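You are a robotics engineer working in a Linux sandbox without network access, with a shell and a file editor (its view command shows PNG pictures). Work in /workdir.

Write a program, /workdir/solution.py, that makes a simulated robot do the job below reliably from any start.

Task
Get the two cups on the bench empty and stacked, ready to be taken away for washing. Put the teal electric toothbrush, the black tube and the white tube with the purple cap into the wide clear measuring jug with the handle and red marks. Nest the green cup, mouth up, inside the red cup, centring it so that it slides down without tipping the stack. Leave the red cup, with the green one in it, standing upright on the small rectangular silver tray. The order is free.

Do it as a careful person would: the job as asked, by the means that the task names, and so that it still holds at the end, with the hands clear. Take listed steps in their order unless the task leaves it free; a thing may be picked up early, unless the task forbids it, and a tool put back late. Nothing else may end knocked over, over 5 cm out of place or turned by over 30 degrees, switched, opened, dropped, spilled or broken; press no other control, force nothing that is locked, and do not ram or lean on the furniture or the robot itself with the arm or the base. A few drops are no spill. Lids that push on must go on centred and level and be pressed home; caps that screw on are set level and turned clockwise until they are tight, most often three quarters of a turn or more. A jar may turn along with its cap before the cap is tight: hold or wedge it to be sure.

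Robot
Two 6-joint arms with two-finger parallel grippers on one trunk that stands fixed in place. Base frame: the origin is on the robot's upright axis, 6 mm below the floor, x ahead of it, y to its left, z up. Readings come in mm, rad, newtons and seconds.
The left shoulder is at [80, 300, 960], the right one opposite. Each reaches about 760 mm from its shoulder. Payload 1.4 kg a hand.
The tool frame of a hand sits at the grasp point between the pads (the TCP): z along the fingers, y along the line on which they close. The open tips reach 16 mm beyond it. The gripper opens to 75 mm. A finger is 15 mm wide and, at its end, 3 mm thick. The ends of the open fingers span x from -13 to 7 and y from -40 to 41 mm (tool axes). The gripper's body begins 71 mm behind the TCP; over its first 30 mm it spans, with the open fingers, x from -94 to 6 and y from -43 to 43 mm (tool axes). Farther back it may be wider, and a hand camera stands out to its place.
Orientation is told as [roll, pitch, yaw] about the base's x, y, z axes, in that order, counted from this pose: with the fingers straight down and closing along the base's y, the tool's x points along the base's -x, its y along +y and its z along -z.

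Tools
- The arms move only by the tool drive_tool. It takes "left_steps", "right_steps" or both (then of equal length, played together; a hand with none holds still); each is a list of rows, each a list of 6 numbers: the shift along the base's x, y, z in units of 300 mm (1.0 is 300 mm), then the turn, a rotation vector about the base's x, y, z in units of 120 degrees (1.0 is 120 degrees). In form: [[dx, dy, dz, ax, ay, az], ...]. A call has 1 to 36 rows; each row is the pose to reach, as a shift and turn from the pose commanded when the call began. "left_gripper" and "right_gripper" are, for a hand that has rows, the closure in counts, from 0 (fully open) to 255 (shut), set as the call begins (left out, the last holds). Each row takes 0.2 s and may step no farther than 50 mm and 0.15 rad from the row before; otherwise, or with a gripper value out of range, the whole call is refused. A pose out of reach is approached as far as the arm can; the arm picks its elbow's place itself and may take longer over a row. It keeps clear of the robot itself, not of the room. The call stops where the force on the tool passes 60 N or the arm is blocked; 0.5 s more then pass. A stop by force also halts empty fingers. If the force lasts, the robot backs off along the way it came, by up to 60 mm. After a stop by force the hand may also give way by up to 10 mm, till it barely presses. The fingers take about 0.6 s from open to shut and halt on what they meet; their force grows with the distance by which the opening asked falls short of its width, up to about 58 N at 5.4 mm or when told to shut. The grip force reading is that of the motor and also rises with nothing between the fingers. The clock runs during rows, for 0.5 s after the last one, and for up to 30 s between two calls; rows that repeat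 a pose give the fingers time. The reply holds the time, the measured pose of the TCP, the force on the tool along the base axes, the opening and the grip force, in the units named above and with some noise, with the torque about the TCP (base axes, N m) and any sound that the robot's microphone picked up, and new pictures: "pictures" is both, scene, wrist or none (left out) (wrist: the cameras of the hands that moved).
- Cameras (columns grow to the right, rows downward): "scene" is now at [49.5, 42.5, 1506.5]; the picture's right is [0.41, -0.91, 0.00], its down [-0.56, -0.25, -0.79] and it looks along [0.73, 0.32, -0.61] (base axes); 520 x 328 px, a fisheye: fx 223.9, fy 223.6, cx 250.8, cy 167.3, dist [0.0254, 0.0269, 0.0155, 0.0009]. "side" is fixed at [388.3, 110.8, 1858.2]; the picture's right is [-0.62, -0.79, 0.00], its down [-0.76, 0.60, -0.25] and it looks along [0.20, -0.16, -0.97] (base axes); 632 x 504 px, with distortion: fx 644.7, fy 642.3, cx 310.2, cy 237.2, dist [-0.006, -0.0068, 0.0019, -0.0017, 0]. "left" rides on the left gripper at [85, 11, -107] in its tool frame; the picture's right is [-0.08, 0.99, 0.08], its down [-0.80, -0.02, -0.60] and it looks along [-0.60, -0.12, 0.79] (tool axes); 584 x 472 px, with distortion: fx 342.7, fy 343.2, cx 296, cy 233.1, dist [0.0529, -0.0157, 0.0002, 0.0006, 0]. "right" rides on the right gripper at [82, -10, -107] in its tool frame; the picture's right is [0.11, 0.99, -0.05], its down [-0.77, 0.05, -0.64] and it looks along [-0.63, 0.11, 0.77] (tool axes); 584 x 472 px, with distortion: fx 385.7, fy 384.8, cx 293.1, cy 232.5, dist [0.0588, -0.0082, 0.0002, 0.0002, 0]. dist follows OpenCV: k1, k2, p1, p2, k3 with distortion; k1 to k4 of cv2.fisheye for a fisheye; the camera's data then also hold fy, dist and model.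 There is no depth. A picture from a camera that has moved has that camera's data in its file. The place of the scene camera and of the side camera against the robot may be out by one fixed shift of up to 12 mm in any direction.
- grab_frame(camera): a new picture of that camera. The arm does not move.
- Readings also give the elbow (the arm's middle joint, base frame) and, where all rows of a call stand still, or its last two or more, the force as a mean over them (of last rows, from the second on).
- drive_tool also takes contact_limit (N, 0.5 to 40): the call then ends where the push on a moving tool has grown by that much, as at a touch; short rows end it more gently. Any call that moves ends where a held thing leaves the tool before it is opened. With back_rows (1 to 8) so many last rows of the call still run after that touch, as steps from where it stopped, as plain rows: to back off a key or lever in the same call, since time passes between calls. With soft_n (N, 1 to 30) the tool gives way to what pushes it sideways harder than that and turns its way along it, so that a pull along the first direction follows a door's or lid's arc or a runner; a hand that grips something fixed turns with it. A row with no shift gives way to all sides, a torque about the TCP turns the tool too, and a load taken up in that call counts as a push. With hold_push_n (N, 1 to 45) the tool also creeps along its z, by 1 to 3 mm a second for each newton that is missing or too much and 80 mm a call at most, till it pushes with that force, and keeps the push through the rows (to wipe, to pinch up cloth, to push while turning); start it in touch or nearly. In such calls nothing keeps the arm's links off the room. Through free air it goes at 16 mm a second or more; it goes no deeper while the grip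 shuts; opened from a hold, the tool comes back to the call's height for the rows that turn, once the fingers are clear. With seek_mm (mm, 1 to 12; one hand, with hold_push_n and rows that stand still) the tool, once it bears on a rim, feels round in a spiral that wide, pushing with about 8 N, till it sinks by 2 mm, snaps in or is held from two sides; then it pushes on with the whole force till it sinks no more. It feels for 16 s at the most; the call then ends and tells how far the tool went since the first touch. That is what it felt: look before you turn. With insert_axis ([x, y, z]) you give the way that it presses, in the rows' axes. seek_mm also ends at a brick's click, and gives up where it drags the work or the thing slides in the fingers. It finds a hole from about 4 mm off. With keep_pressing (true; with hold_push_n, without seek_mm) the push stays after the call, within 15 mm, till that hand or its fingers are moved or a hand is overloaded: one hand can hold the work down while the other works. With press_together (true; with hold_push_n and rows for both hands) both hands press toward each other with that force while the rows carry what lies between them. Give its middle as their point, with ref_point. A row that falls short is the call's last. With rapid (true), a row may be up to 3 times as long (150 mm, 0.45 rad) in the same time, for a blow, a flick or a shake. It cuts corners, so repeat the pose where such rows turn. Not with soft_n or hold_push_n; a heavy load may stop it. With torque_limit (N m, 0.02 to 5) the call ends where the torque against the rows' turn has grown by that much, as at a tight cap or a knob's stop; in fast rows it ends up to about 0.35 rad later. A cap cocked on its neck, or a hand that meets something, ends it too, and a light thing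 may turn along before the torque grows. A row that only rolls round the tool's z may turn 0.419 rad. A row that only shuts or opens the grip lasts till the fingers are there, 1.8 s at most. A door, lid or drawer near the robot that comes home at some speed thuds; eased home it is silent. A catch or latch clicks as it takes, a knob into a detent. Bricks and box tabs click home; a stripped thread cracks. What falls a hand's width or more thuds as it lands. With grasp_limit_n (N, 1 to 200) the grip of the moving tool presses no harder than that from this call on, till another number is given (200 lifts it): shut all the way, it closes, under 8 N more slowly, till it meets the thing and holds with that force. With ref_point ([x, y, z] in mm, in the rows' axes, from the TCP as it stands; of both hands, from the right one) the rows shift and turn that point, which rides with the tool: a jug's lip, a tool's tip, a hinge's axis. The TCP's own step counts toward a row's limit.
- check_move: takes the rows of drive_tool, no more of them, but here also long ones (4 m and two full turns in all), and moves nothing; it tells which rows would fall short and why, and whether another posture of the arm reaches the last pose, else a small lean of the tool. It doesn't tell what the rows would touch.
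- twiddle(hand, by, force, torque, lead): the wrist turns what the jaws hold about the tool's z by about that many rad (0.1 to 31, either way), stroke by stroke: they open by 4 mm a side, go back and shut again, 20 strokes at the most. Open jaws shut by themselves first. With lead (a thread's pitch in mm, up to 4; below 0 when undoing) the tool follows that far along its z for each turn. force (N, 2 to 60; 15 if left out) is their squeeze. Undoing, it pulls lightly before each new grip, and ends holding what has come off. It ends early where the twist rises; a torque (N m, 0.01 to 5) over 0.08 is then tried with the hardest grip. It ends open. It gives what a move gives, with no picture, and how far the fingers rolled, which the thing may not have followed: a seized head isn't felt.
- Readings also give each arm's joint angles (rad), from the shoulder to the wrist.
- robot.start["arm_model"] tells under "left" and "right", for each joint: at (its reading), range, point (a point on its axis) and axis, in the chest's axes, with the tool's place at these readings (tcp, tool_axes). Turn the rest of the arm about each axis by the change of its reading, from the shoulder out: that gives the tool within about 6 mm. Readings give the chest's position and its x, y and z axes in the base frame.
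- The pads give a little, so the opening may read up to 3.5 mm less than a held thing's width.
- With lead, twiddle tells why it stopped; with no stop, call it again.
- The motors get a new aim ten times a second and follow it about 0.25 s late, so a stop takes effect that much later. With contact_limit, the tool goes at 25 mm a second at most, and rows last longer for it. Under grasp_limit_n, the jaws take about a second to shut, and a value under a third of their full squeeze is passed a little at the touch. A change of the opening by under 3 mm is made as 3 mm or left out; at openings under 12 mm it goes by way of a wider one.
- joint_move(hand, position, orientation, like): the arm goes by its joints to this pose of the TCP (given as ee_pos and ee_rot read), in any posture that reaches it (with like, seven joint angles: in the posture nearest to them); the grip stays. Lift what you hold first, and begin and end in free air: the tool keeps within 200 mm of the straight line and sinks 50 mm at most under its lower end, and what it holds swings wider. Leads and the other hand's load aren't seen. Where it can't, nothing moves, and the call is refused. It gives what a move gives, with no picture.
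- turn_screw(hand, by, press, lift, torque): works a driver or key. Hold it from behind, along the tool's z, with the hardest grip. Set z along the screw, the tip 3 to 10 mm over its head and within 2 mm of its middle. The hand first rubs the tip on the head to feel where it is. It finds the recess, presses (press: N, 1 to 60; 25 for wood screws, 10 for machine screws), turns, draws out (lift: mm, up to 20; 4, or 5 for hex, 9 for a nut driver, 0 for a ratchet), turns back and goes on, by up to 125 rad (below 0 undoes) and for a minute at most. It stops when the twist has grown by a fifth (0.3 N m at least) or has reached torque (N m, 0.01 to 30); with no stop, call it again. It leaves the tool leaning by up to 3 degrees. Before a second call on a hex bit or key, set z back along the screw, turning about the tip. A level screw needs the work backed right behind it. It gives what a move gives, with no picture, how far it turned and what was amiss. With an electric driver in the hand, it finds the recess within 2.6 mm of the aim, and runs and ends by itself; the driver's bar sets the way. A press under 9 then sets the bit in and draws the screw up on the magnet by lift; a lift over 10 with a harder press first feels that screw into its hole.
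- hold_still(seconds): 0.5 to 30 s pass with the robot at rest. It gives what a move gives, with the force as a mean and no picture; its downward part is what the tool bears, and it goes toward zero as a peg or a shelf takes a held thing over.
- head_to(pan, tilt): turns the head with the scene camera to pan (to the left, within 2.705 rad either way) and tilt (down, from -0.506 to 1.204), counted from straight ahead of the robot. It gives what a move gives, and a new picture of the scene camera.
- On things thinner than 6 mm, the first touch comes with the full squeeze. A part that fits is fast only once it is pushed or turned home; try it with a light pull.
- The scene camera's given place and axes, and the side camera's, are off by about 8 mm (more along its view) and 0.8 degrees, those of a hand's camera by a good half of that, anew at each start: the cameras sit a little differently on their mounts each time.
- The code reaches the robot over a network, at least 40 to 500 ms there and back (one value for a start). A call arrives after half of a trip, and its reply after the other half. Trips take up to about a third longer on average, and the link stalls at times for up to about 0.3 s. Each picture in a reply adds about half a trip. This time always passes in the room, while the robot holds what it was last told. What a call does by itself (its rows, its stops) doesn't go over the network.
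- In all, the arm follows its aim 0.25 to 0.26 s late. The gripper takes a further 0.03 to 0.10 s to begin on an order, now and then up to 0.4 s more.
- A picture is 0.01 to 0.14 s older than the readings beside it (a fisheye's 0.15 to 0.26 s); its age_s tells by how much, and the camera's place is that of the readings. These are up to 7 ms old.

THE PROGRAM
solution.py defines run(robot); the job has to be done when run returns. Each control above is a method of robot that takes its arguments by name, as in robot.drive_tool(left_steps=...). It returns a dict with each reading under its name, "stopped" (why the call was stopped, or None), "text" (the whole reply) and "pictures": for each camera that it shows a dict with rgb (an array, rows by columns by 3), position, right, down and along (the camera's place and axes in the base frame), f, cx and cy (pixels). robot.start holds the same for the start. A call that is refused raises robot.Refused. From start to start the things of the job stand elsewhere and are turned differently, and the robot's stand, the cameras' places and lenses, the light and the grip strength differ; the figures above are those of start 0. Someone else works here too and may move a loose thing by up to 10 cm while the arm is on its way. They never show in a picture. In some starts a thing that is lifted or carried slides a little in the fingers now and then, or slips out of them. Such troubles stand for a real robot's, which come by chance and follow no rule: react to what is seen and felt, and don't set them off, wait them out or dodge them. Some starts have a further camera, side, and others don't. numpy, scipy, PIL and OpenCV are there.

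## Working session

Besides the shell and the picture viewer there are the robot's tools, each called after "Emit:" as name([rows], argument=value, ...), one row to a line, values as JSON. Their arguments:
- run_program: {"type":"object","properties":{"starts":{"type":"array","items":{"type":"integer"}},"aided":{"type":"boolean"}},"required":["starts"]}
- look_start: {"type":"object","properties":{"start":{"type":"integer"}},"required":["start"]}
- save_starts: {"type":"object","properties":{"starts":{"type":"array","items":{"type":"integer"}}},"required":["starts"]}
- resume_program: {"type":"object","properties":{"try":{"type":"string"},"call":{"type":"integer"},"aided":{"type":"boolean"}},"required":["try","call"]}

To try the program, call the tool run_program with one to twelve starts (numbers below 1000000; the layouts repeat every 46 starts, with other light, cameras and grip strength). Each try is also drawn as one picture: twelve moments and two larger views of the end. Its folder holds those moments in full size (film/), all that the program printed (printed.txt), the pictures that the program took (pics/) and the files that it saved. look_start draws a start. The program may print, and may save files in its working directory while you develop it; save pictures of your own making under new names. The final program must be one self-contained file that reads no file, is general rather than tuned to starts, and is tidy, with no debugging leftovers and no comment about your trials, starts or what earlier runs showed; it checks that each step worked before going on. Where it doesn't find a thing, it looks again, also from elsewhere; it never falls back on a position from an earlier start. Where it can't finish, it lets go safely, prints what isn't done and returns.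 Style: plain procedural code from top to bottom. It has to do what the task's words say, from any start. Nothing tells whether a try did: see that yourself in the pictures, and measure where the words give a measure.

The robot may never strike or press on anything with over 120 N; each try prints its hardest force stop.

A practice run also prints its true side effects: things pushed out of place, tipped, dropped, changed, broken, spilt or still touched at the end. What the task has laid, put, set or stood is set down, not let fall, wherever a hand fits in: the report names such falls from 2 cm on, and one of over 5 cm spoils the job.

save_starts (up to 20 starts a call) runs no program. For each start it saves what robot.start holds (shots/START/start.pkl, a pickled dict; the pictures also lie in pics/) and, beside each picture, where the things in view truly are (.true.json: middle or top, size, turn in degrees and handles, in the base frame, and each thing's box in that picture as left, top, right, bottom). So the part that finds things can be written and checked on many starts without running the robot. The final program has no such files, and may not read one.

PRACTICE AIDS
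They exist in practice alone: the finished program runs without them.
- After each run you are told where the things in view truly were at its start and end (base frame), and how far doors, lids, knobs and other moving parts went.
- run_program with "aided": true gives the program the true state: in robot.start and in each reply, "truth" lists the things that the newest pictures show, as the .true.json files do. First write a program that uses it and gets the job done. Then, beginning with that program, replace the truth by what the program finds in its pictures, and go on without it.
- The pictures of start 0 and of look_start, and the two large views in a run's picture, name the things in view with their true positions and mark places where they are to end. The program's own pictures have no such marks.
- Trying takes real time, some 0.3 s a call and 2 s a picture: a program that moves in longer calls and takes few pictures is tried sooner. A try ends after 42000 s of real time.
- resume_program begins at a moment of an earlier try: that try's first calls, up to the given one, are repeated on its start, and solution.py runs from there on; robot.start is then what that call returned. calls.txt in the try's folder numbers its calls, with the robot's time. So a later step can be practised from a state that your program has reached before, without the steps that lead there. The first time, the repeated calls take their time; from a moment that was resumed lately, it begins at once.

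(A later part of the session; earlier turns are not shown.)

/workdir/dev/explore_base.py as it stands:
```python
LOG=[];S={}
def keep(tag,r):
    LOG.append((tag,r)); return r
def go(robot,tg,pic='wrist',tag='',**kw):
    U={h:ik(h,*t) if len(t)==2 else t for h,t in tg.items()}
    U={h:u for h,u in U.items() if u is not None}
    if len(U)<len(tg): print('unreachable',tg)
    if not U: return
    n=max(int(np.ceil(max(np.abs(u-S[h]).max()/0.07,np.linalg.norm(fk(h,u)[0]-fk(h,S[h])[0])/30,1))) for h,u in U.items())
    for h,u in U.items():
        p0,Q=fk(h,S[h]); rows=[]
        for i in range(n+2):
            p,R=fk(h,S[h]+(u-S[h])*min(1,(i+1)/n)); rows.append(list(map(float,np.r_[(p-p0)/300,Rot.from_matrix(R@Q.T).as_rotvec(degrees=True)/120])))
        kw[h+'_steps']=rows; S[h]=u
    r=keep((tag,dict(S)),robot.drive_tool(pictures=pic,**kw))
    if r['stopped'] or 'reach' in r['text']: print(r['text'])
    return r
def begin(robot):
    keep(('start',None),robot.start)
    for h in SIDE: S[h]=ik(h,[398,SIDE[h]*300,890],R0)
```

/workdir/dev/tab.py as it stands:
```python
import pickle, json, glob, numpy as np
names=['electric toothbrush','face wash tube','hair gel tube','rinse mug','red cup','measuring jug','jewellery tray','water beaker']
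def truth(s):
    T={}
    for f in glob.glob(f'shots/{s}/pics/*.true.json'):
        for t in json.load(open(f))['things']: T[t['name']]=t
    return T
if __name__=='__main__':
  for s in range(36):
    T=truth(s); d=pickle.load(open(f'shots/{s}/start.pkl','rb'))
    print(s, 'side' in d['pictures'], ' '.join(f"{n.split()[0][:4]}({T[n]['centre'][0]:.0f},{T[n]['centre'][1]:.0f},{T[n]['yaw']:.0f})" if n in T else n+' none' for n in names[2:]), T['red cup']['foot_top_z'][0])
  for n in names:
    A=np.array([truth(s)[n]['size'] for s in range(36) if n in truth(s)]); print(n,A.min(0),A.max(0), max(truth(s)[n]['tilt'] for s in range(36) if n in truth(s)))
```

Emit:
run_program(starts=[0,1,2,3,4,5,7,13,17,24,29,34], aided=true)

```text
start 0: the program crashed; ended at 118 s after 30 calls; force stops 0; side effects: none; picture: runs/005_start0/film.png
truly, at the start (base frame, mm): electric toothbrush middle [530.0, 22.0, 935.0], turned 86.0 degrees; measuring jug middle [641.0, -144.0, 899.0], turned -85.0 degrees; face wash tube middle [645.0, 42.0, 926.0], turned 109.0 degrees; hair gel tube middle [536.0, -134.0, 889.0], turned -33.0 degrees; rinse mug middle [530.0, 22.0, 869.0], turned 86.0 degrees; red cup middle [645.0, 42.0, 874.0], turned 109.0 degrees; jewellery tray middle [666.0, 211.0, 834.0], turned -29.0 degrees; gold bangle middle [567.0, 517.0, 831.0], turned 95.0 degrees; polish drawer middle [582.0, 515.0, 705.0], slid to 0.0 (shut 0.0, open 240.0); silver locket middle [560.0, 596.0, 832.0], turned 95.0 degrees; toothbrush head middle [538.0, 21.0, 1031.0], turned to 0.0 degrees (shut 0.0, open 360.0); roller drawer middle [663.0, -486.0, 705.0], slid to 0.0 (shut 0.0, open 240.0); water beaker middle [776.0, 353.0, 891.0], turned 95.0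 degrees; wide middle drawer middle [622.0, 14.0, 723.0], slid to 0.0 (shut 0.0, open 240.0); lip pencil middle [531.0, 400.0, 522.0], turned -85.0 degrees; eye pencil middle [529.0, 421.0, 522.0], turned -86.0 degrees
truly, at the end (base frame, mm): electric toothbrush middle [530.0, 22.0, 935.0], turned 86.0 degrees; measuring jug middle [641.0, -144.0, 899.0], turned -85.0 degrees; face wash tube middle [645.0, 42.0, 926.0], turned 109.0 degrees; hair gel tube middle [536.0, -134.0, 889.0], turned -33.0 degrees; rinse mug middle [530.0, 22.0, 869.0], turned 86.0 degrees; red cup middle [645.0, 42.0, 874.0], turned 109.0 degrees; jewellery tray middle [666.0, 211.0, 834.0], turned -29.0 degrees; toothbrush head middle [538.0, 21.0, 1031.0], turned to 0.0 degrees (shut 0.0, open 360.0); toothbrush button middle [548.0, 20.0, 926.0], slid to -0.0 (shut 0.0, open 3.0); lipstick cap middle [780.0, -31.0, 878.0], turned -92.0 degrees; lipstick middle [780.0, -31.0, 860.0], turned -92.0 degrees; red nail tips middle [786.0, -141.0, 840.0], turned -144.0 degrees; wide middle drawer middle [622.0, 14.0, 723.0], slid to 0.0 (shut 0.0, open 240.0)
truly, parts that move: polish drawer slides from 0 (shut) to 240 (open) mm: 0 at the start, 0 to 0 on the way, 0 at the end; toothbrush head turns from 0 (shut) to 360 (open) degrees: 0 at the start, 0 to 0 on the way, 0 at the end; roller drawer slides from 0 (shut) to 240 (open) mm: 0 at the start, 0 to 0 on the way, 0 at the end; wide middle drawer slides from 0 (shut) to 240 (open) mm: 0 at the start, 0 to 0 on the way, 0 at the end; toothbrush button slides from 0 (shut) to 3 (open) mm: -0 at the start, -0 to -0 on the way, -0 at the end
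Traceback (most recent call last):
  File "solution.py", line 64, in run
    go(robot,{'right':(np.array([500,-120,1130])+R@[44,0,0],R)},'wrist',tag='grip',right_gripper=g)
    ~~^^^^^^^^^^^^^^^^^^^^^^^^^^^^^^^^^^^^^^^^^^^^^^^^^^^^^^^^^^^^^^^^^^^^^^^^^^^^^^^^^^^^^^^^^^^^^
  File "solution.py", line 40, in go
    r=keep((tag,dict(S)),robot.drive_tool(pictures=pic,**kw))
                         ~~~~~~~~~~~~~~~~^^^^^^^^^^^^^^^^^^^
Refused: the rows must be a list of 1 to 36 entries

start 1: the program ran to its end; ended at 97 s after 24 calls; force stops 0; side effects: none; picture: runs/005_start1/film.png
truly, at the start (base frame, mm): electric toothbrush middle [533.0, 84.0, 920.0], turned 77.0 degrees; measuring jug middle [537.0, -179.0, 884.0], turned -174.0 degrees; face wash tube middle [661.0, 96.0, 912.0], turned 68.0 degrees; hair gel tube middle [567.0, 5.0, 874.0], turned -127.0 degrees; rinse mug middle [533.0, 84.0, 854.0], turned 77.0 degrees; red cup middle [661.0, 96.0, 859.0], turned 68.0 degrees; jewellery tray middle [545.0, 248.0, 820.0], turned -46.0 degrees; toothbrush button middle [550.0, 80.0, 912.0], slid to -0.0 (shut 0.0, open 3.0); gold bangle middle [626.0, 417.0, 817.0], turned 88.0 degrees; toothbrush head middle [540.0, 82.0, 1017.0], turned to 0.0 degrees (shut 0.0, open 360.0); silver locket middle [629.0, 496.0, 818.0], turned 88.0 degrees; polish drawer middle [641.0, 413.0, 690.0], slid to 0.0 (shut 0.0, open 240.0); wide middle drawer middle [618.0, -89.0, 708.0], slid to 0.0 (shut 0.0, open 240.0); lipstick cap middle [764.0, -215.0, 863.0], turned -92.0 degrees; lipstick middle [764.0, -215.0, 845.0], turned -92.0 degrees; red nail tips middle [785.0, -291.0, 825.0], turned -92.0 degrees
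truly, at the end (base frame, mm): electric toothbrush middle [533.0, 84.0, 920.0], turned 77.0 degrees; measuring jug middle [537.0, -179.0, 884.0], turned -174.0 degrees; face wash tube middle [661.0, 96.0, 912.0], turned 68.0 degrees; hair gel tube middle [567.0, 5.0, 874.0], turned -127.0 degrees; rinse mug middle [533.0, 84.0, 854.0], turned 77.0 degrees; red cup middle [661.0, 96.0, 859.0], turned 68.0 degrees; jewellery tray middle [545.0, 248.0, 820.0], turned -46.0 degrees; toothbrush head middle [540.0, 82.0, 1017.0], turned to 0.0 degrees (shut 0.0, open 360.0); toothbrush button middle [550.0, 80.0, 912.0], slid to -0.0 (shut 0.0, open 3.0); gold bangle middle [626.0, 417.0, 817.0], turned 88.0 degrees; silver locket middle [629.0, 496.0, 818.0], turned 88.0 degrees
truly, parts that move: toothbrush button slides from 0 (shut) to 3 (open) mm: -0 at the start, -0 to -0 on the way, -0 at the end; toothbrush head turns from 0 (shut) to 360 (open) degrees: 0 at the start, 0 to 0 on the way, 0 at the end; polish drawer slides from 0 (shut) to 240 (open) mm: 0 at the start, 0 to 0 on the way, 0 at the end; wide middle drawer slides from 0 (shut) to 240 (open) mm: 0 at the start, 0 to 0 on the way, 0 at the end

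start 2: the program ran to its end; ended at 105 s after 24 calls; force stops 0; side effects: none; picture: runs/005_start2/film.png
truly, at the start (base frame, mm): electric toothbrush middle [502.0, 14.0, 933.0], turned 98.0 degrees; measuring jug middle [581.0, -283.0, 897.0], turned -161.0 degrees; face wash tube middle [645.0, 17.0, 924.0], turned 77.0 degrees; hair gel tube middle [569.0, -102.0, 887.0], turned -32.0 degrees; rinse mug middle [502.0, 14.0, 867.0], turned 98.0 degrees; red cup middle [645.0, 17.0, 872.0], turned 77.0 degrees; jewellery tray middle [612.0, 220.0, 832.0], turned 159.0 degrees; gold bangle middle [544.0, 455.0, 829.0], turned 95.0 degrees; silver locket middle [537.0, 534.0, 830.0], turned 95.0 degrees; polish drawer middle [560.0, 453.0, 703.0], slid to 0.0 (shut 0.0, open 240.0); toothbrush button middle [519.0, 17.0, 924.0], slid to -0.0 (shut 0.0, open 3.0); hair roller middle [587.0, -490.0, 697.0], turned -80.0 degrees; toothbrush head middle [509.0, 16.0, 1029.0], turned to 0.0 degrees (shut 0.0, open 360.0); water beaker middle [752.0, 314.0, 890.0], turned 95.0 degrees; hair roller middle [583.0, -539.0, 697.0], turned -85.0 degrees; wide middle drawer middle [601.0, -47.0, 721.0], slid to 0.0 (shut 0.0, open 240.0)
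truly, at the end (base frame, mm): electric toothbrush middle [502.0, 14.0, 933.0], turned 98.0 degrees; measuring jug middle [581.0, -283.0, 897.0], turned -161.0 degrees; face wash tube middle [645.0, 17.0, 924.0], turned 77.0 degrees; hair gel tube middle [569.0, -102.0, 887.0], turned -32.0 degrees; rinse mug middle [502.0, 14.0, 867.0], turned 98.0 degrees; red cup middle [645.0, 17.0, 872.0], turned 77.0 degrees; jewellery tray middle [612.0, 220.0, 832.0], turned 159.0 degrees; toothbrush head middle [509.0, 16.0, 1029.0], turned to 0.0 degrees (shut 0.0, open 360.0); toothbrush button middle [519.0, 17.0, 924.0], slid to -0.0 (shut 0.0, open 3.0); gold bangle middle [544.0, 455.0, 829.0], turned 95.0 degrees; silver locket middle [537.0, 534.0, 830.0], turned 95.0 degrees; water beaker middle [752.0, 314.0, 890.0], turned 95.0 degrees
truly, parts that move: polish drawer slides from 0 (shut) to 240 (open) mm: 0 at the start, 0 to 0 on the way, 0 at the end; toothbrush button slides from 0 (shut) to 3 (open) mm: -0 at the start, -0 to -0 on the way, -0 at the end; toothbrush head turns from 0 (shut) to 360 (open) degrees: 0 at the start, 0 to 0 on the way, 0 at the end; wide middle drawer slides from 0 (shut) to 240 (open) mm: 0 at the start, 0 to 0 on the way, 0 at the end; roller drawer slides from 0 (shut) to 240 (open) mm: 46.4 at the start, 46.4 to 46.4 on the way, 46.4 at the end

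start 3: the program ran to its end; ended at 101 s after 24 calls; force stops 0; side effects: none; picture: runs/005_start3/film.png
truly, at the start (base frame, mm): electric toothbrush middle [519.0, 109.0, 928.0], turned 107.0 degrees; measuring jug middle [621.0, -77.0, 892.0], turned -89.0 degrees; face wash tube middle [631.0, 113.0, 919.0], turned 103.0 degrees; hair gel tube middle [508.0, 10.0, 882.0], turned -40.0 degrees; rinse mug middle [519.0, 109.0, 862.0], turned 107.0 degrees; red cup middle [631.0, 113.0, 867.0], turned 103.0 degrees; jewellery tray middle [627.0, 266.0, 827.0], turned 84.0 degrees; gold bangle middle [537.0, 505.0, 824.0], turned 97.0 degrees; toothbrush head middle [526.0, 112.0, 1024.0], turned to 0.0 degrees (shut 0.0, open 360.0); polish drawer middle [553.0, 504.0, 698.0], slid to 0.0 (shut 0.0, open 240.0); silver locket middle [528.0, 584.0, 825.0], turned 97.0 degrees; water beaker middle [740.0, 452.0, 885.0], turned 97.0 degrees; roller drawer middle [672.0, -494.0, 698.0], slid to 0.0 (shut 0.0, open 240.0); lipstick cap middle [758.0, -151.0, 871.0], turned -34.0 degrees; lipstick middle [758.0, -151.0, 853.0], turned -34.0 degrees; lip pencil middle [510.0, 387.0, 515.0], turned -83.0 degrees
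truly, at the end (base frame, mm): electric toothbrush middle [519.0, 109.0, 928.0], turned 107.0 degrees; measuring jug middle [621.0, -77.0, 892.0], turned -89.0 degrees; face wash tube middle [631.0, 113.0, 919.0], turned 103.0 degrees; hair gel tube middle [508.0, 10.0, 882.0], turned -40.0 degrees; rinse mug middle [519.0, 109.0, 862.0], turned 107.0 degrees; red cup middle [631.0, 113.0, 867.0], turned 103.0 degrees; jewellery tray middle [627.0, 266.0, 827.0], turned 84.0 degrees; toothbrush head middle [526.0, 112.0, 1024.0], turned to 0.0 degrees (shut 0.0, open 360.0); toothbrush button middle [536.0, 115.0, 919.0], slid to -0.0 (shut 0.0, open 3.0); gold bangle middle [537.0, 505.0, 824.0], turned 97.0 degrees; silver locket middle [528.0, 584.0, 825.0], turned 97.0 degrees
truly, parts that move: toothbrush head turns from 0 (shut) to 360 (open) degrees: 0 at the start, 0 to 0 on the way, 0 at the end; polish drawer slides from 0 (shut) to 240 (open) mm: 0 at the start, 0 to 0 on the way, 0 at the end; roller drawer slides from 0 (shut) to 240 (open) mm: 0 at the start, 0 to 0 on the way, 0 at the end; toothbrush button slides from 0 (shut) to 3 (open) mm: -0 at the start, -0 to -0 on the way, -0 at the end; wide middle drawer slides from 0 (shut) to 240 (open) mm: 0 at the start, 0 to 0 on the way, 0 at the end

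start 4: the program ran to its end; ended at 105 s after 24 calls; force stops 0; side effects: none; picture: runs/005_start4/film.png
truly, at the start (base frame, mm): electric toothbrush middle [554.0, 83.0, 926.0], turned 67.0 degrees; measuring jug middle [664.0, -115.0, 890.0], turned 90.0 degrees; face wash tube middle [672.0, 58.0, 918.0], turned 96.0 degrees; hair gel tube middle [536.0, -65.0, 880.0], turned -38.0 degrees; rinse mug middle [554.0, 83.0, 861.0], turned 67.0 degrees; red cup middle [672.0, 58.0, 866.0], turned 96.0 degrees; jewellery tray middle [666.0, 209.0, 826.0], turned 20.0 degrees; gold bangle middle [656.0, 379.0, 823.0], turned 84.0 degrees; toothbrush head middle [561.0, 80.0, 1023.0], turned to 0.0 degrees (shut 0.0, open 360.0); silver locket middle [665.0, 458.0, 824.0], turned 84.0 degrees; wide middle drawer middle [616.0, -125.0, 714.0], slid to 0.0 (shut 0.0, open 240.0); polish drawer middle [671.0, 375.0, 696.0], slid to 0.0 (shut 0.0, open 240.0); lipstick cap middle [753.0, -260.0, 869.0], turned -96.0 degrees; lipstick middle [753.0, -260.0, 851.0], turned -96.0 degrees; red nail tips middle [770.0, -338.0, 831.0], turned -96.0 degrees; plum nail tips middle [755.0, -477.0, 831.0], turned -96.0 degrees
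truly, at the end (base frame, mm): electric toothbrush middle [554.0, 83.0, 926.0], turned 67.0 degrees; measuring jug middle [664.0, -115.0, 890.0], turned 90.0 degrees; face wash tube middle [672.0, 58.0, 918.0], turned 96.0 degrees; hair gel tube middle [536.0, -65.0, 880.0], turned -38.0 degrees; rinse mug middle [554.0, 83.0, 861.0], turned 67.0 degrees; red cup middle [672.0, 58.0, 866.0], turned 96.0 degrees; jewellery tray middle [666.0, 209.0, 826.0], turned 20.0 degrees; toothbrush head middle [561.0, 80.0, 1023.0], turned to 0.0 degrees (shut 0.0, open 360.0); toothbrush button middle [571.0, 76.0, 918.0], slid to -0.0 (shut 0.0, open 3.0); gold bangle middle [656.0, 379.0, 823.0], turned 84.0 degrees; silver locket middle [665.0, 458.0, 824.0], turned 84.0 degrees; lipstick cap middle [753.0, -260.0, 869.0], turned -96.0 degrees
truly, parts that move: toothbrush head turns from 0 (shut) to 360 (open) degrees: 0 at the start, 0 to 0 on the way, 0 at the end; wide middle drawer slides from 0 (shut) to 240 (open) mm: 0 at the start, 0 to 0 on the way, 0 at the end; polish drawer slides from 0 (shut) to 240 (open) mm: 0 at the start, 0 to 0 on the way, 0 at the end; toothbrush button slides from 0 (shut) to 3 (open) mm: -0 at the start, -0 to -0 on the way, -0 at the end

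start 5: the program ran to its end; ended at 99 s after 24 calls; force stops 0; side effects: none; picture: runs/005_start5/film.png
truly, at the start (base frame, mm): electric toothbrush middle [541.0, 77.0, 938.0], turned 101.0 degrees; measuring jug middle [612.0, -200.0, 902.0], turned -22.0 degrees; face wash tube middle [663.0, 53.0, 930.0], turned 91.0 degrees; hair gel tube middle [527.0, -4.0, 892.0], turned -7.0 degrees; rinse mug middle [541.0, 77.0, 872.0], turned 101.0 degrees; red cup middle [663.0, 53.0, 877.0], turned 91.0 degrees; jewellery tray middle [614.0, 259.0, 838.0], turned 29.0 degrees; gold bangle middle [606.0, 383.0, 835.0], turned 90.0 degrees; polish drawer middle [582.0, 380.0, 708.0], slid to 39.0 (shut 0.0, open 240.0); silver locket middle [606.0, 462.0, 836.0], turned 90.0 degrees; toothbrush head middle [548.0, 79.0, 1035.0], turned to 0.0 degrees (shut 0.0, open 360.0); wide middle drawer middle [617.0, -123.0, 726.0], slid to 0.0 (shut 0.0, open 240.0); lipstick cap middle [766.0, -244.0, 881.0], turned -90.0 degrees; lipstick middle [766.0, -244.0, 863.0], turned -90.0 degrees; brush drawer middle [591.0, 380.0, 558.0], slid to 30.1 (shut 0.0, open 240.0); red nail tips middle [791.0, -319.0, 843.0], turned -90.0 degrees
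truly, at the end (base frame, mm): electric toothbrush middle [541.0, 77.0, 938.0], turned 101.0 degrees; measuring jug middle [612.0, -200.0, 902.0], turned -22.0 degrees; face wash tube middle [663.0, 53.0, 930.0], turned 91.0 degrees; hair gel tube middle [527.0, -4.0, 892.0], turned -7.0 degrees; rinse mug middle [541.0, 77.0, 872.0], turned 101.0 degrees; red cup middle [663.0, 53.0, 877.0], turned 91.0 degrees; jewellery tray middle [614.0, 259.0, 838.0], turned 29.0 degrees; toothbrush head middle [548.0, 79.0, 1035.0], turned to 0.0 degrees (shut 0.0, open 360.0); gold bangle middle [606.0, 383.0, 835.0], turned 90.0 degrees; silver locket middle [606.0, 462.0, 836.0], turned 90.0 degrees; polish drawer middle [582.0, 380.0, 708.0], slid to 39.0 (shut 0.0, open 240.0); lipstick cap middle [766.0, -244.0, 881.0], turned -90.0 degrees
truly, parts that move: polish drawer slides from 0 (shut) to 240 (open) mm: 39 at the start, 39 to 39 on the way, 39 at the end; toothbrush head turns from 0 (shut) to 360 (open) degrees: 0 at the start, 0 to 0 on the way, 0 at the end; wide middle drawer slides from 0 (shut) to 240 (open) mm: 0 at the start, 0 to 0 on the way, 0 at the end; brush drawer slides from 0 (shut) to 240 (open) mm: 30.1 at the start, 30.1 to 30.1 on the way, 30.1 at the end; toothbrush button slides from 0 (shut) to 3 (open) mm: -0 at the start, -0 to -0 on the way, -0 at the end

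start 7: the program ran to its end; ended at 98 s after 24 calls; force stops 0; side effects: none; picture: runs/005_start7/film.png
truly, at the start (base frame, mm): electric toothbrush middle [532.0, 4.0, 931.0], turned 87.0 degrees; measuring jug middle [552.0, -262.0, 895.0], turned -72.0 degrees; face wash tube middle [644.0, -19.0, 923.0], turned 68.0 degrees; hair gel tube middle [501.0, -93.0, 885.0], turned -110.0 degrees; rinse mug middle [532.0, 4.0, 865.0], turned 87.0 degrees; red cup middle [644.0, -19.0, 870.0], turned 68.0 degrees; jewellery tray middle [630.0, 264.0, 831.0], turned 132.0 degrees; nail polish cap middle [582.0, 336.0, 720.0], turned -90.0 degrees; nail polish cap middle [584.0, 376.0, 720.0], turned -86.0 degrees; nail polish middle [582.0, 336.0, 687.0], turned -90.0 degrees; gold bangle middle [638.0, 432.0, 828.0], turned 85.0 degrees; polish drawer middle [609.0, 432.0, 701.0], slid to 43.8 (shut 0.0, open 240.0); nail polish cap middle [598.0, 502.0, 720.0], turned -105.0 degrees; silver locket middle [645.0, 511.0, 829.0], turned 85.0 degrees; hair roller middle [518.0, -506.0, 695.0], turned -90.0 degrees; nail polish middle [598.0, 502.0, 687.0], turned -105.0 degrees
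truly, at the end (base frame, mm): electric toothbrush middle [532.0, 4.0, 931.0], turned 87.0 degrees; measuring jug middle [552.0, -262.0, 895.0], turned -72.0 degrees; face wash tube middle [644.0, -19.0, 923.0], turned 68.0 degrees; hair gel tube middle [501.0, -93.0, 885.0], turned -110.0 degrees; rinse mug middle [532.0, 4.0, 865.0], turned 87.0 degrees; red cup middle [644.0, -19.0, 870.0], turned 68.0 degrees; jewellery tray middle [630.0, 264.0, 831.0], turned 132.0 degrees; toothbrush head middle [539.0, 4.0, 1028.0], turned to 0.0 degrees (shut 0.0, open 360.0); gold bangle middle [638.0, 432.0, 828.0], turned 85.0 degrees; lipstick cap middle [690.0, -184.0, 874.0], turned -110.0 degrees; lipstick middle [690.0, -184.0, 856.0], turned -110.0 degrees; silver locket middle [645.0, 511.0, 829.0], turned 85.0 degrees
truly, parts that move: polish drawer slides from 0 (shut) to 240 (open) mm: 43.8 at the start, 43.8 to 43.8 on the way, 43.8 at the end; toothbrush head turns from 0 (shut) to 360 (open) degrees: 0 at the start, 0 to 0 on the way, 0 at the end; toothbrush button slides from 0 (shut) to 3 (open) mm: -0 at the start, -0 to -0 on the way, -0 at the end; wide middle drawer slides from 0 (shut) to 240 (open) mm: 0 at the start, 0 to 0 on the way, 0 at the end; roller drawer slides from 0 (shut) to 240 (open) mm: 46.6 at the start, 46.6 to 46.6 on the way, 46.6 at the end

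start 13: the program ran to its end; ended at 96 s after 24 calls; force stops 0; side effects: none; picture: runs/005_start13/film.png
truly, at the start (base frame, mm): electric toothbrush middle [569.0, -48.0, 936.0], turned 75.0 degrees; measuring jug middle [585.0, -326.0, 900.0], turned -91.0 degrees; face wash tube middle [703.0, -123.0, 927.0], turned 82.0 degrees; hair gel tube middle [516.0, -137.0, 890.0], turned 89.0 degrees; rinse mug middle [569.0, -48.0, 870.0], turned 75.0 degrees; red cup middle [703.0, -123.0, 875.0], turned 82.0 degrees; jewellery tray middle [578.0, 141.0, 835.0], turned -35.0 degrees; gold bangle middle [623.0, 325.0, 832.0], turned 86.0 degrees; silver locket middle [629.0, 405.0, 833.0], turned 86.0 degrees; wide middle drawer middle [600.0, -180.0, 724.0], slid to 0.0 (shut 0.0, open 240.0); polish drawer middle [638.0, 321.0, 705.0], slid to 0.0 (shut 0.0, open 240.0); lipstick cap middle [696.0, -352.0, 879.0], turned -112.0 degrees; lipstick middle [696.0, -352.0, 861.0], turned -112.0 degrees; toothbrush head middle [576.0, -50.0, 1032.0], turned to 0.0 degrees (shut 0.0, open 360.0); wax tin middle [785.0, -217.0, 860.0], turned -103.0 degrees; brush drawer middle [638.0, 321.0, 555.0], slid to 0.0 (shut 0.0, open 240.0)
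truly, at the end (base frame, mm): electric toothbrush middle [569.0, -48.0, 936.0], turned 75.0 degrees; measuring jug middle [585.0, -326.0, 900.0], turned -91.0 degrees; face wash tube middle [703.0, -123.0, 927.0], turned 82.0 degrees; hair gel tube middle [516.0, -137.0, 890.0], turned 89.0 degrees; rinse mug middle [569.0, -48.0, 870.0], turned 75.0 degrees; red cup middle [703.0, -123.0, 875.0], turned 82.0 degrees; jewellery tray middle [578.0, 141.0, 835.0], turned -35.0 degrees; toothbrush head middle [576.0, -50.0, 1032.0], turned to 0.0 degrees (shut 0.0, open 360.0); gold bangle middle [623.0, 325.0, 832.0], turned 86.0 degrees; silver locket middle [629.0, 405.0, 833.0], turned 86.0 degrees; lipstick cap middle [696.0, -352.0, 879.0], turned -112.0 degrees; lipstick middle [696.0, -352.0, 861.0], turned -112.0 degrees; wide middle drawer middle [600.0, -180.0, 724.0], slid to 0.0 (shut 0.0, open 240.0)
truly, parts that move: wide middle drawer slides from 0 (shut) to 240 (open) mm: 0 at the start, 0 to 0 on the way, 0 at the end; polish drawer slides from 0 (shut) to 240 (open) mm: 0 at the start, 0 to 0 on the way, 0 at the end; toothbrush head turns from 0 (shut) to 360 (open) degrees: 0 at the start, 0 to 0 on the way, 0 at the end; brush drawer slides from 0 (shut) to 240 (open) mm: 0 at the start, 0 to 0 on the way, 0 at the end; toothbrush button slides from 0 (shut) to 3 (open) mm: -0 at the start, -0 to -0 on the way, -0 at the end

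start 17: the program ran to its end; ended at 97 s after 24 calls; force stops 0; side effects: none; picture: runs/005_start17/film.png
truly, at the start (base frame, mm): electric toothbrush middle [564.0, 82.0, 928.0], turned 101.0 degrees; measuring jug middle [663.0, -208.0, 892.0], turned 96.0 degrees; face wash tube middle [694.0, 54.0, 919.0], turned 83.0 degrees; hair gel tube middle [543.0, -146.0, 882.0], turned -166.0 degrees; rinse mug middle [564.0, 82.0, 862.0], turned 101.0 degrees; red cup middle [694.0, 54.0, 867.0], turned 83.0 degrees; jewellery tray middle [749.0, 227.0, 827.0], turned 104.0 degrees; gold bangle middle [627.0, 373.0, 824.0], turned 92.0 degrees; silver locket middle [625.0, 453.0, 825.0], turned 92.0 degrees; toothbrush head middle [572.0, 83.0, 1024.0], turned to 0.0 degrees (shut 0.0, open 360.0); polish drawer middle [642.0, 371.0, 698.0], slid to 0.0 (shut 0.0, open 240.0); wide middle drawer middle [624.0, -132.0, 716.0], slid to 30.3 (shut 0.0, open 240.0); lipstick cap middle [808.0, -247.0, 871.0], turned -88.0 degrees; lipstick middle [808.0, -247.0, 853.0], turned -88.0 degrees; brush drawer middle [642.0, 371.0, 548.0], slid to 0.0 (shut 0.0, open 240.0); water beaker middle [822.0, 354.0, 884.0], turned 92.0 degrees
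truly, at the end (base frame, mm): electric toothbrush middle [564.0, 82.0, 928.0], turned 101.0 degrees; measuring jug middle [663.0, -208.0, 892.0], turned 96.0 degrees; face wash tube middle [694.0, 54.0, 919.0], turned 83.0 degrees; hair gel tube middle [543.0, -146.0, 882.0], turned -166.0 degrees; rinse mug middle [564.0, 82.0, 862.0], turned 101.0 degrees; red cup middle [694.0, 54.0, 867.0], turned 83.0 degrees; jewellery tray middle [749.0, 227.0, 827.0], turned 104.0 degrees; toothbrush head middle [572.0, 83.0, 1024.0], turned to 0.0 degrees (shut 0.0, open 360.0); gold bangle middle [627.0, 373.0, 824.0], turned 92.0 degrees; silver locket middle [625.0, 453.0, 825.0], turned 92.0 degrees
truly, parts that move: toothbrush head turns from 0 (shut) to 360 (open) degrees: 0 at the start, 0 to 0 on the way, 0 at the end; polish drawer slides from 0 (shut) to 240 (open) mm: 0 at the start, 0 to 0 on the way, 0 at the end; wide middle drawer slides from 0 (shut) to 240 (open) mm: 30.3 at the start, 30.3 to 30.3 on the way, 30.3 at the end; brush drawer slides from 0 (shut) to 240 (open) mm: 0 at the start, 0 to 0 on the way, 0 at the end; toothbrush button slides from 0 (shut) to 3 (open) mm: -0 at the start, -0 to -0 on the way, -0 at the end

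start 24: the program ran to its end; ended at 101 s after 24 calls; force stops 0; side effects: none; picture: runs/005_start24/film.png
truly, at the start (base frame, mm): electric toothbrush middle [518.0, -48.0, 926.0], turned 88.0 degrees; measuring jug middle [603.0, -367.0, 890.0], turned -47.0 degrees; face wash tube middle [653.0, -80.0, 917.0], turned 90.0 degrees; hair gel tube middle [514.0, -131.0, 880.0], turned 3.0 degrees; rinse mug middle [518.0, -48.0, 860.0], turned 88.0 degrees; red cup middle [653.0, -80.0, 865.0], turned 90.0 degrees; jewellery tray middle [532.0, 108.0, 825.0], turned -17.0 degrees; gold bangle middle [590.0, 340.0, 822.0], turned 89.0 degrees; polish drawer middle [605.0, 337.0, 695.0], slid to 0.0 (shut 0.0, open 240.0); toothbrush button middle [536.0, -49.0, 917.0], slid to -0.0 (shut 0.0, open 3.0); wide middle drawer middle [594.0, -166.0, 714.0], slid to 0.0 (shut 0.0, open 240.0); lipstick cap middle [707.0, -339.0, 869.0], turned -76.0 degrees; toothbrush head middle [526.0, -48.0, 1022.0], turned to 0.0 degrees (shut 0.0, open 360.0); lipstick middle [707.0, -339.0, 851.0], turned -76.0 degrees; red nail tips middle [766.0, -364.0, 831.0], turned -91.0 degrees; wax tin middle [772.0, -232.0, 850.0], turned -75.0 degrees
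truly, at the end (base frame, mm): electric toothbrush middle [518.0, -48.0, 926.0], turned 88.0 degrees; measuring jug middle [603.0, -367.0, 890.0], turned -47.0 degrees; face wash tube middle [653.0, -80.0, 917.0], turned 90.0 degrees; hair gel tube middle [514.0, -131.0, 880.0], turned 3.0 degrees; rinse mug middle [518.0, -48.0, 860.0], turned 88.0 degrees; red cup middle [653.0, -80.0, 865.0], turned 90.0 degrees; jewellery tray middle [532.0, 108.0, 825.0], turned -17.0 degrees; toothbrush head middle [526.0, -48.0, 1022.0], turned to 0.0 degrees (shut 0.0, open 360.0); toothbrush button middle [536.0, -49.0, 917.0], slid to -0.0 (shut 0.0, open 3.0); gold bangle middle [590.0, 340.0, 822.0], turned 89.0 degrees; silver locket middle [591.0, 420.0, 823.0], turned 89.0 degrees; lipstick cap middle [707.0, -339.0, 869.0], turned -76.0 degrees; lipstick middle [707.0, -339.0, 851.0], turned -76.0 degrees
truly, parts that move: polish drawer slides from 0 (shut) to 240 (open) mm: 0 at the start, 0 to 0 on the way, 0 at the end; toothbrush button slides from 0 (shut) to 3 (open) mm: -0 at the start, -0 to -0 on the way, -0 at the end; wide middle drawer slides from 0 (shut) to 240 (open) mm: 0 at the start, 0 to 0 on the way, 0 at the end; toothbrush head turns from 0 (shut) to 360 (open) degrees: 0 at the start, 0 to 0 on the way, 0 at the end

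start 29: the program ran to its end; ended at 99 s after 24 calls; force stops 0; side effects: none; picture: runs/005_start29/film.png
truly, at the start (base frame, mm): electric toothbrush middle [504.0, 133.0, 936.0], turned 105.0 degrees; measuring jug middle [637.0, -161.0, 900.0], turned 105.0 degrees; face wash tube middle [649.0, 92.0, 927.0], turned 96.0 degrees; hair gel tube middle [485.0, 64.0, 890.0], turned 120.0 degrees; rinse mug middle [504.0, 133.0, 870.0], turned 105.0 degrees; red cup middle [649.0, 92.0, 875.0], turned 96.0 degrees; jewellery tray middle [490.0, 296.0, 835.0], turned 77.0 degrees; toothbrush button middle [521.0, 137.0, 927.0], slid to -0.0 (shut 0.0, open 3.0); toothbrush head middle [511.0, 135.0, 1032.0], turned to 0.0 degrees (shut 0.0, open 360.0); gold bangle middle [575.0, 468.0, 832.0], turned 92.0 degrees; polish drawer middle [551.0, 464.0, 705.0], slid to 39.2 (shut 0.0, open 240.0); silver locket middle [573.0, 547.0, 833.0], turned 92.0 degrees; wide middle drawer middle [607.0, -37.0, 724.0], slid to 0.0 (shut 0.0, open 240.0); roller drawer middle [624.0, -539.0, 705.0], slid to 0.0 (shut 0.0, open 240.0); lipstick cap middle [761.0, -152.0, 878.0], turned -88.0 degrees; lipstick middle [761.0, -152.0, 861.0], turned -88.0 degrees
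truly, at the end (base frame, mm): electric toothbrush middle [504.0, 133.0, 936.0], turned 105.0 degrees; measuring jug middle [637.0, -161.0, 900.0], turned 105.0 degrees; face wash tube middle [649.0, 92.0, 927.0], turned 96.0 degrees; hair gel tube middle [485.0, 64.0, 890.0], turned 120.0 degrees; rinse mug middle [504.0, 133.0, 870.0], turned 105.0 degrees; red cup middle [649.0, 92.0, 875.0], turned 96.0 degrees; jewellery tray middle [490.0, 296.0, 835.0], turned 77.0 degrees; toothbrush head middle [511.0, 135.0, 1032.0], turned to 0.0 degrees (shut 0.0, open 360.0); toothbrush button middle [521.0, 137.0, 927.0], slid to -0.0 (shut 0.0, open 3.0); gold bangle middle [575.0, 468.0, 832.0], turned 92.0 degrees; silver locket middle [573.0, 547.0, 833.0], turned 92.0 degrees
truly, parts that move: toothbrush button slides from 0 (shut) to 3 (open) mm: -0 at the start, -0 to -0 on the way, -0 at the end; toothbrush head turns from 0 (shut) to 360 (open) degrees: 0 at the start, 0 to 0 on the way, 0 at the end; polish drawer slides from 0 (shut) to 240 (open) mm: 39.2 at the start, 39.2 to 39.2 on the way, 39.2 at the end; wide middle drawer slides from 0 (shut) to 240 (open) mm: 0 at the start, 0 to 0 on the way, 0 at the end; roller drawer slides from 0 (shut) to 240 (open) mm: 0 at the start, 0 to 0 on the way, 0 at the end

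start 34: the program ran to its end; ended at 96 s after 24 calls; force stops 0; side effects: none; picture: runs/005_start34/film.png
truly, at the start (base frame, mm): electric toothbrush middle [561.0, -96.0, 925.0], turned 88.0 degrees; measuring jug middle [637.0, -390.0, 889.0], turned 3.0 degrees; face wash tube middle [699.0, -81.0, 916.0], turned 75.0 degrees; hair gel tube middle [616.0, -240.0, 879.0], turned -141.0 degrees; rinse mug middle [561.0, -96.0, 859.0], turned 88.0 degrees; red cup middle [699.0, -81.0, 864.0], turned 75.0 degrees; jewellery tray middle [694.0, 171.0, 824.0], turned -69.0 degrees; gold bangle middle [596.0, 390.0, 821.0], turned 94.0 degrees; nail polish cap middle [547.0, 327.0, 714.0], turned -78.0 degrees; nail polish cap middle [551.0, 287.0, 714.0], turned -81.0 degrees; nail polish cap middle [547.0, 374.0, 714.0], turned -91.0 degrees; nail polish cap middle [543.0, 413.0, 714.0], turned -88.0 degrees; nail polish cap middle [497.0, 458.0, 714.0], turned -99.0 degrees; nail polish middle [551.0, 287.0, 680.0], turned -81.0 degrees; nail polish middle [547.0, 327.0, 680.0], turned -78.0 degrees; silver locket middle [591.0, 470.0, 822.0], turned 94.0 degrees
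truly, at the end (base frame, mm): electric toothbrush middle [561.0, -96.0, 925.0], turned 88.0 degrees; measuring jug middle [637.0, -390.0, 889.0], turned 3.0 degrees; face wash tube middle [699.0, -81.0, 916.0], turned 75.0 degrees; hair gel tube middle [616.0, -240.0, 879.0], turned -141.0 degrees; rinse mug middle [561.0, -96.0, 859.0], turned 88.0 degrees; red cup middle [699.0, -81.0, 864.0], turned 75.0 degrees; jewellery tray middle [694.0, 171.0, 824.0], turned -69.0 degrees; toothbrush head middle [569.0, -96.0, 1021.0], turned to 0.0 degrees (shut 0.0, open 360.0); toothbrush button middle [579.0, -96.0, 916.0], slid to -0.0 (shut 0.0, open 3.0); gold bangle middle [596.0, 390.0, 821.0], turned 94.0 degrees; silver locket middle [591.0, 470.0, 822.0], turned 94.0 degrees
truly, parts that move: toothbrush head turns from 0 (shut) to 360 (open) degrees: 0 at the start, 0 to 0 on the way, 0 at the end; polish drawer slides from 0 (shut) to 240 (open) mm: 47.8 at the start, 47.8 to 47.8 on the way, 47.8 at the end; toothbrush button slides from 0 (shut) to 3 (open) mm: -0 at the start, -0 to -0 on the way, -0 at the end; wide middle drawer slides from 0 (shut) to 240 (open) mm: 32.6 at the start, 32.6 to 32.6 on the way, 32.6 at the end
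```

```bash
cd /workdir
python3 - <<'E'
s=open('/workdir/dev/explore_base.py').read()
s=s.replace("    for h,u in U.items():\n        p0","    n=min(n,34)\n    for h,u in U.items():\n        p0")
open('/workdir/dev/explore_base.py','w').write(s)
E
cat dev/kin.py dev/explore_base.py dev/explore2.py > solution.py
```

```text
(no output)
```

Emit:
run_program(starts=[0], aided=true)

```text
start 0: the program ran to its end; ended at 151 s after 47 calls; force stops 0; side effects: none; picture: runs/006_start0/film.png
truly, at the start (base frame, mm): electric toothbrush middle [530.0, 22.0, 935.0], turned 86.0 degrees; measuring jug middle [641.0, -144.0, 899.0], turned -85.0 degrees; face wash tube middle [645.0, 42.0, 926.0], turned 109.0 degrees; hair gel tube middle [536.0, -134.0, 889.0], turned -33.0 degrees; rinse mug middle [530.0, 22.0, 869.0], turned 86.0 degrees; red cup middle [645.0, 42.0, 874.0], turned 109.0 degrees; jewellery tray middle [666.0, 211.0, 834.0], turned -29.0 degrees; gold bangle middle [567.0, 517.0, 831.0], turned 95.0 degrees; polish drawer middle [582.0, 515.0, 705.0], slid to 0.0 (shut 0.0, open 240.0); silver locket middle [560.0, 596.0, 832.0], turned 95.0 degrees; toothbrush head middle [538.0, 21.0, 1031.0], turned to 0.0 degrees (shut 0.0, open 360.0); roller drawer middle [663.0, -486.0, 705.0], slid to 0.0 (shut 0.0, open 240.0); water beaker middle [776.0, 353.0, 891.0], turned 95.0 degrees; wide middle drawer middle [622.0, 14.0, 723.0], slid to 0.0 (shut 0.0, open 240.0); lip pencil middle [531.0, 400.0, 522.0], turned -85.0 degrees; eye pencil middle [529.0, 421.0, 522.0], turned -86.0 degrees
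truly, at the end (base frame, mm): electric toothbrush middle [530.0, 22.0, 935.0], turned 86.0 degrees; measuring jug middle [641.0, -144.0, 899.0], turned -85.0 degrees; face wash tube middle [645.0, 42.0, 926.0], turned 109.0 degrees; hair gel tube middle [536.0, -134.0, 889.0], turned -33.0 degrees; rinse mug middle [530.0, 22.0, 869.0], turned 86.0 degrees; red cup middle [645.0, 42.0, 874.0], turned 109.0 degrees; jewellery tray middle [666.0, 211.0, 834.0], turned -29.0 degrees; toothbrush head middle [538.0, 21.0, 1031.0], turned to 0.0 degrees (shut 0.0, open 360.0); toothbrush button middle [548.0, 20.0, 926.0], slid to -0.0 (shut 0.0, open 3.0); lipstick cap middle [780.0, -31.0, 878.0], turned -92.0 degrees; red nail tips middle [786.0, -141.0, 840.0], turned -144.0 degrees; lipstick middle [780.0, -31.0, 860.0], turned -92.0 degrees; wide middle drawer middle [622.0, 14.0, 723.0], slid to 0.0 (shut 0.0, open 240.0); nail polish cap middle [812.0, -397.0, 881.0], turned -85.0 degrees
truly, parts that move: polish drawer slides from 0 (shut) to 240 (open) mm: 0 at the start, 0 to 0 on the way, 0 at the end; toothbrush head turns from 0 (shut) to 360 (open) degrees: 0 at the start, 0 to 0 on the way, 0 at the end; roller drawer slides from 0 (shut) to 240 (open) mm: 0 at the start, 0 to 0 on the way, 0 at the end; wide middle drawer slides from 0 (shut) to 240 (open) mm: 0 at the start, 0 to 0 on the way, 0 at the end; toothbrush button slides from 0 (shut) to 3 (open) mm: -0 at the start, -0 to -0 on the way, -0 at the end
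0 74.8 0.2
64 55.9 0.1
128 37.8 0.0
192 18.8 0.0
230 7.7 0.1
255 0.0 44.7
```

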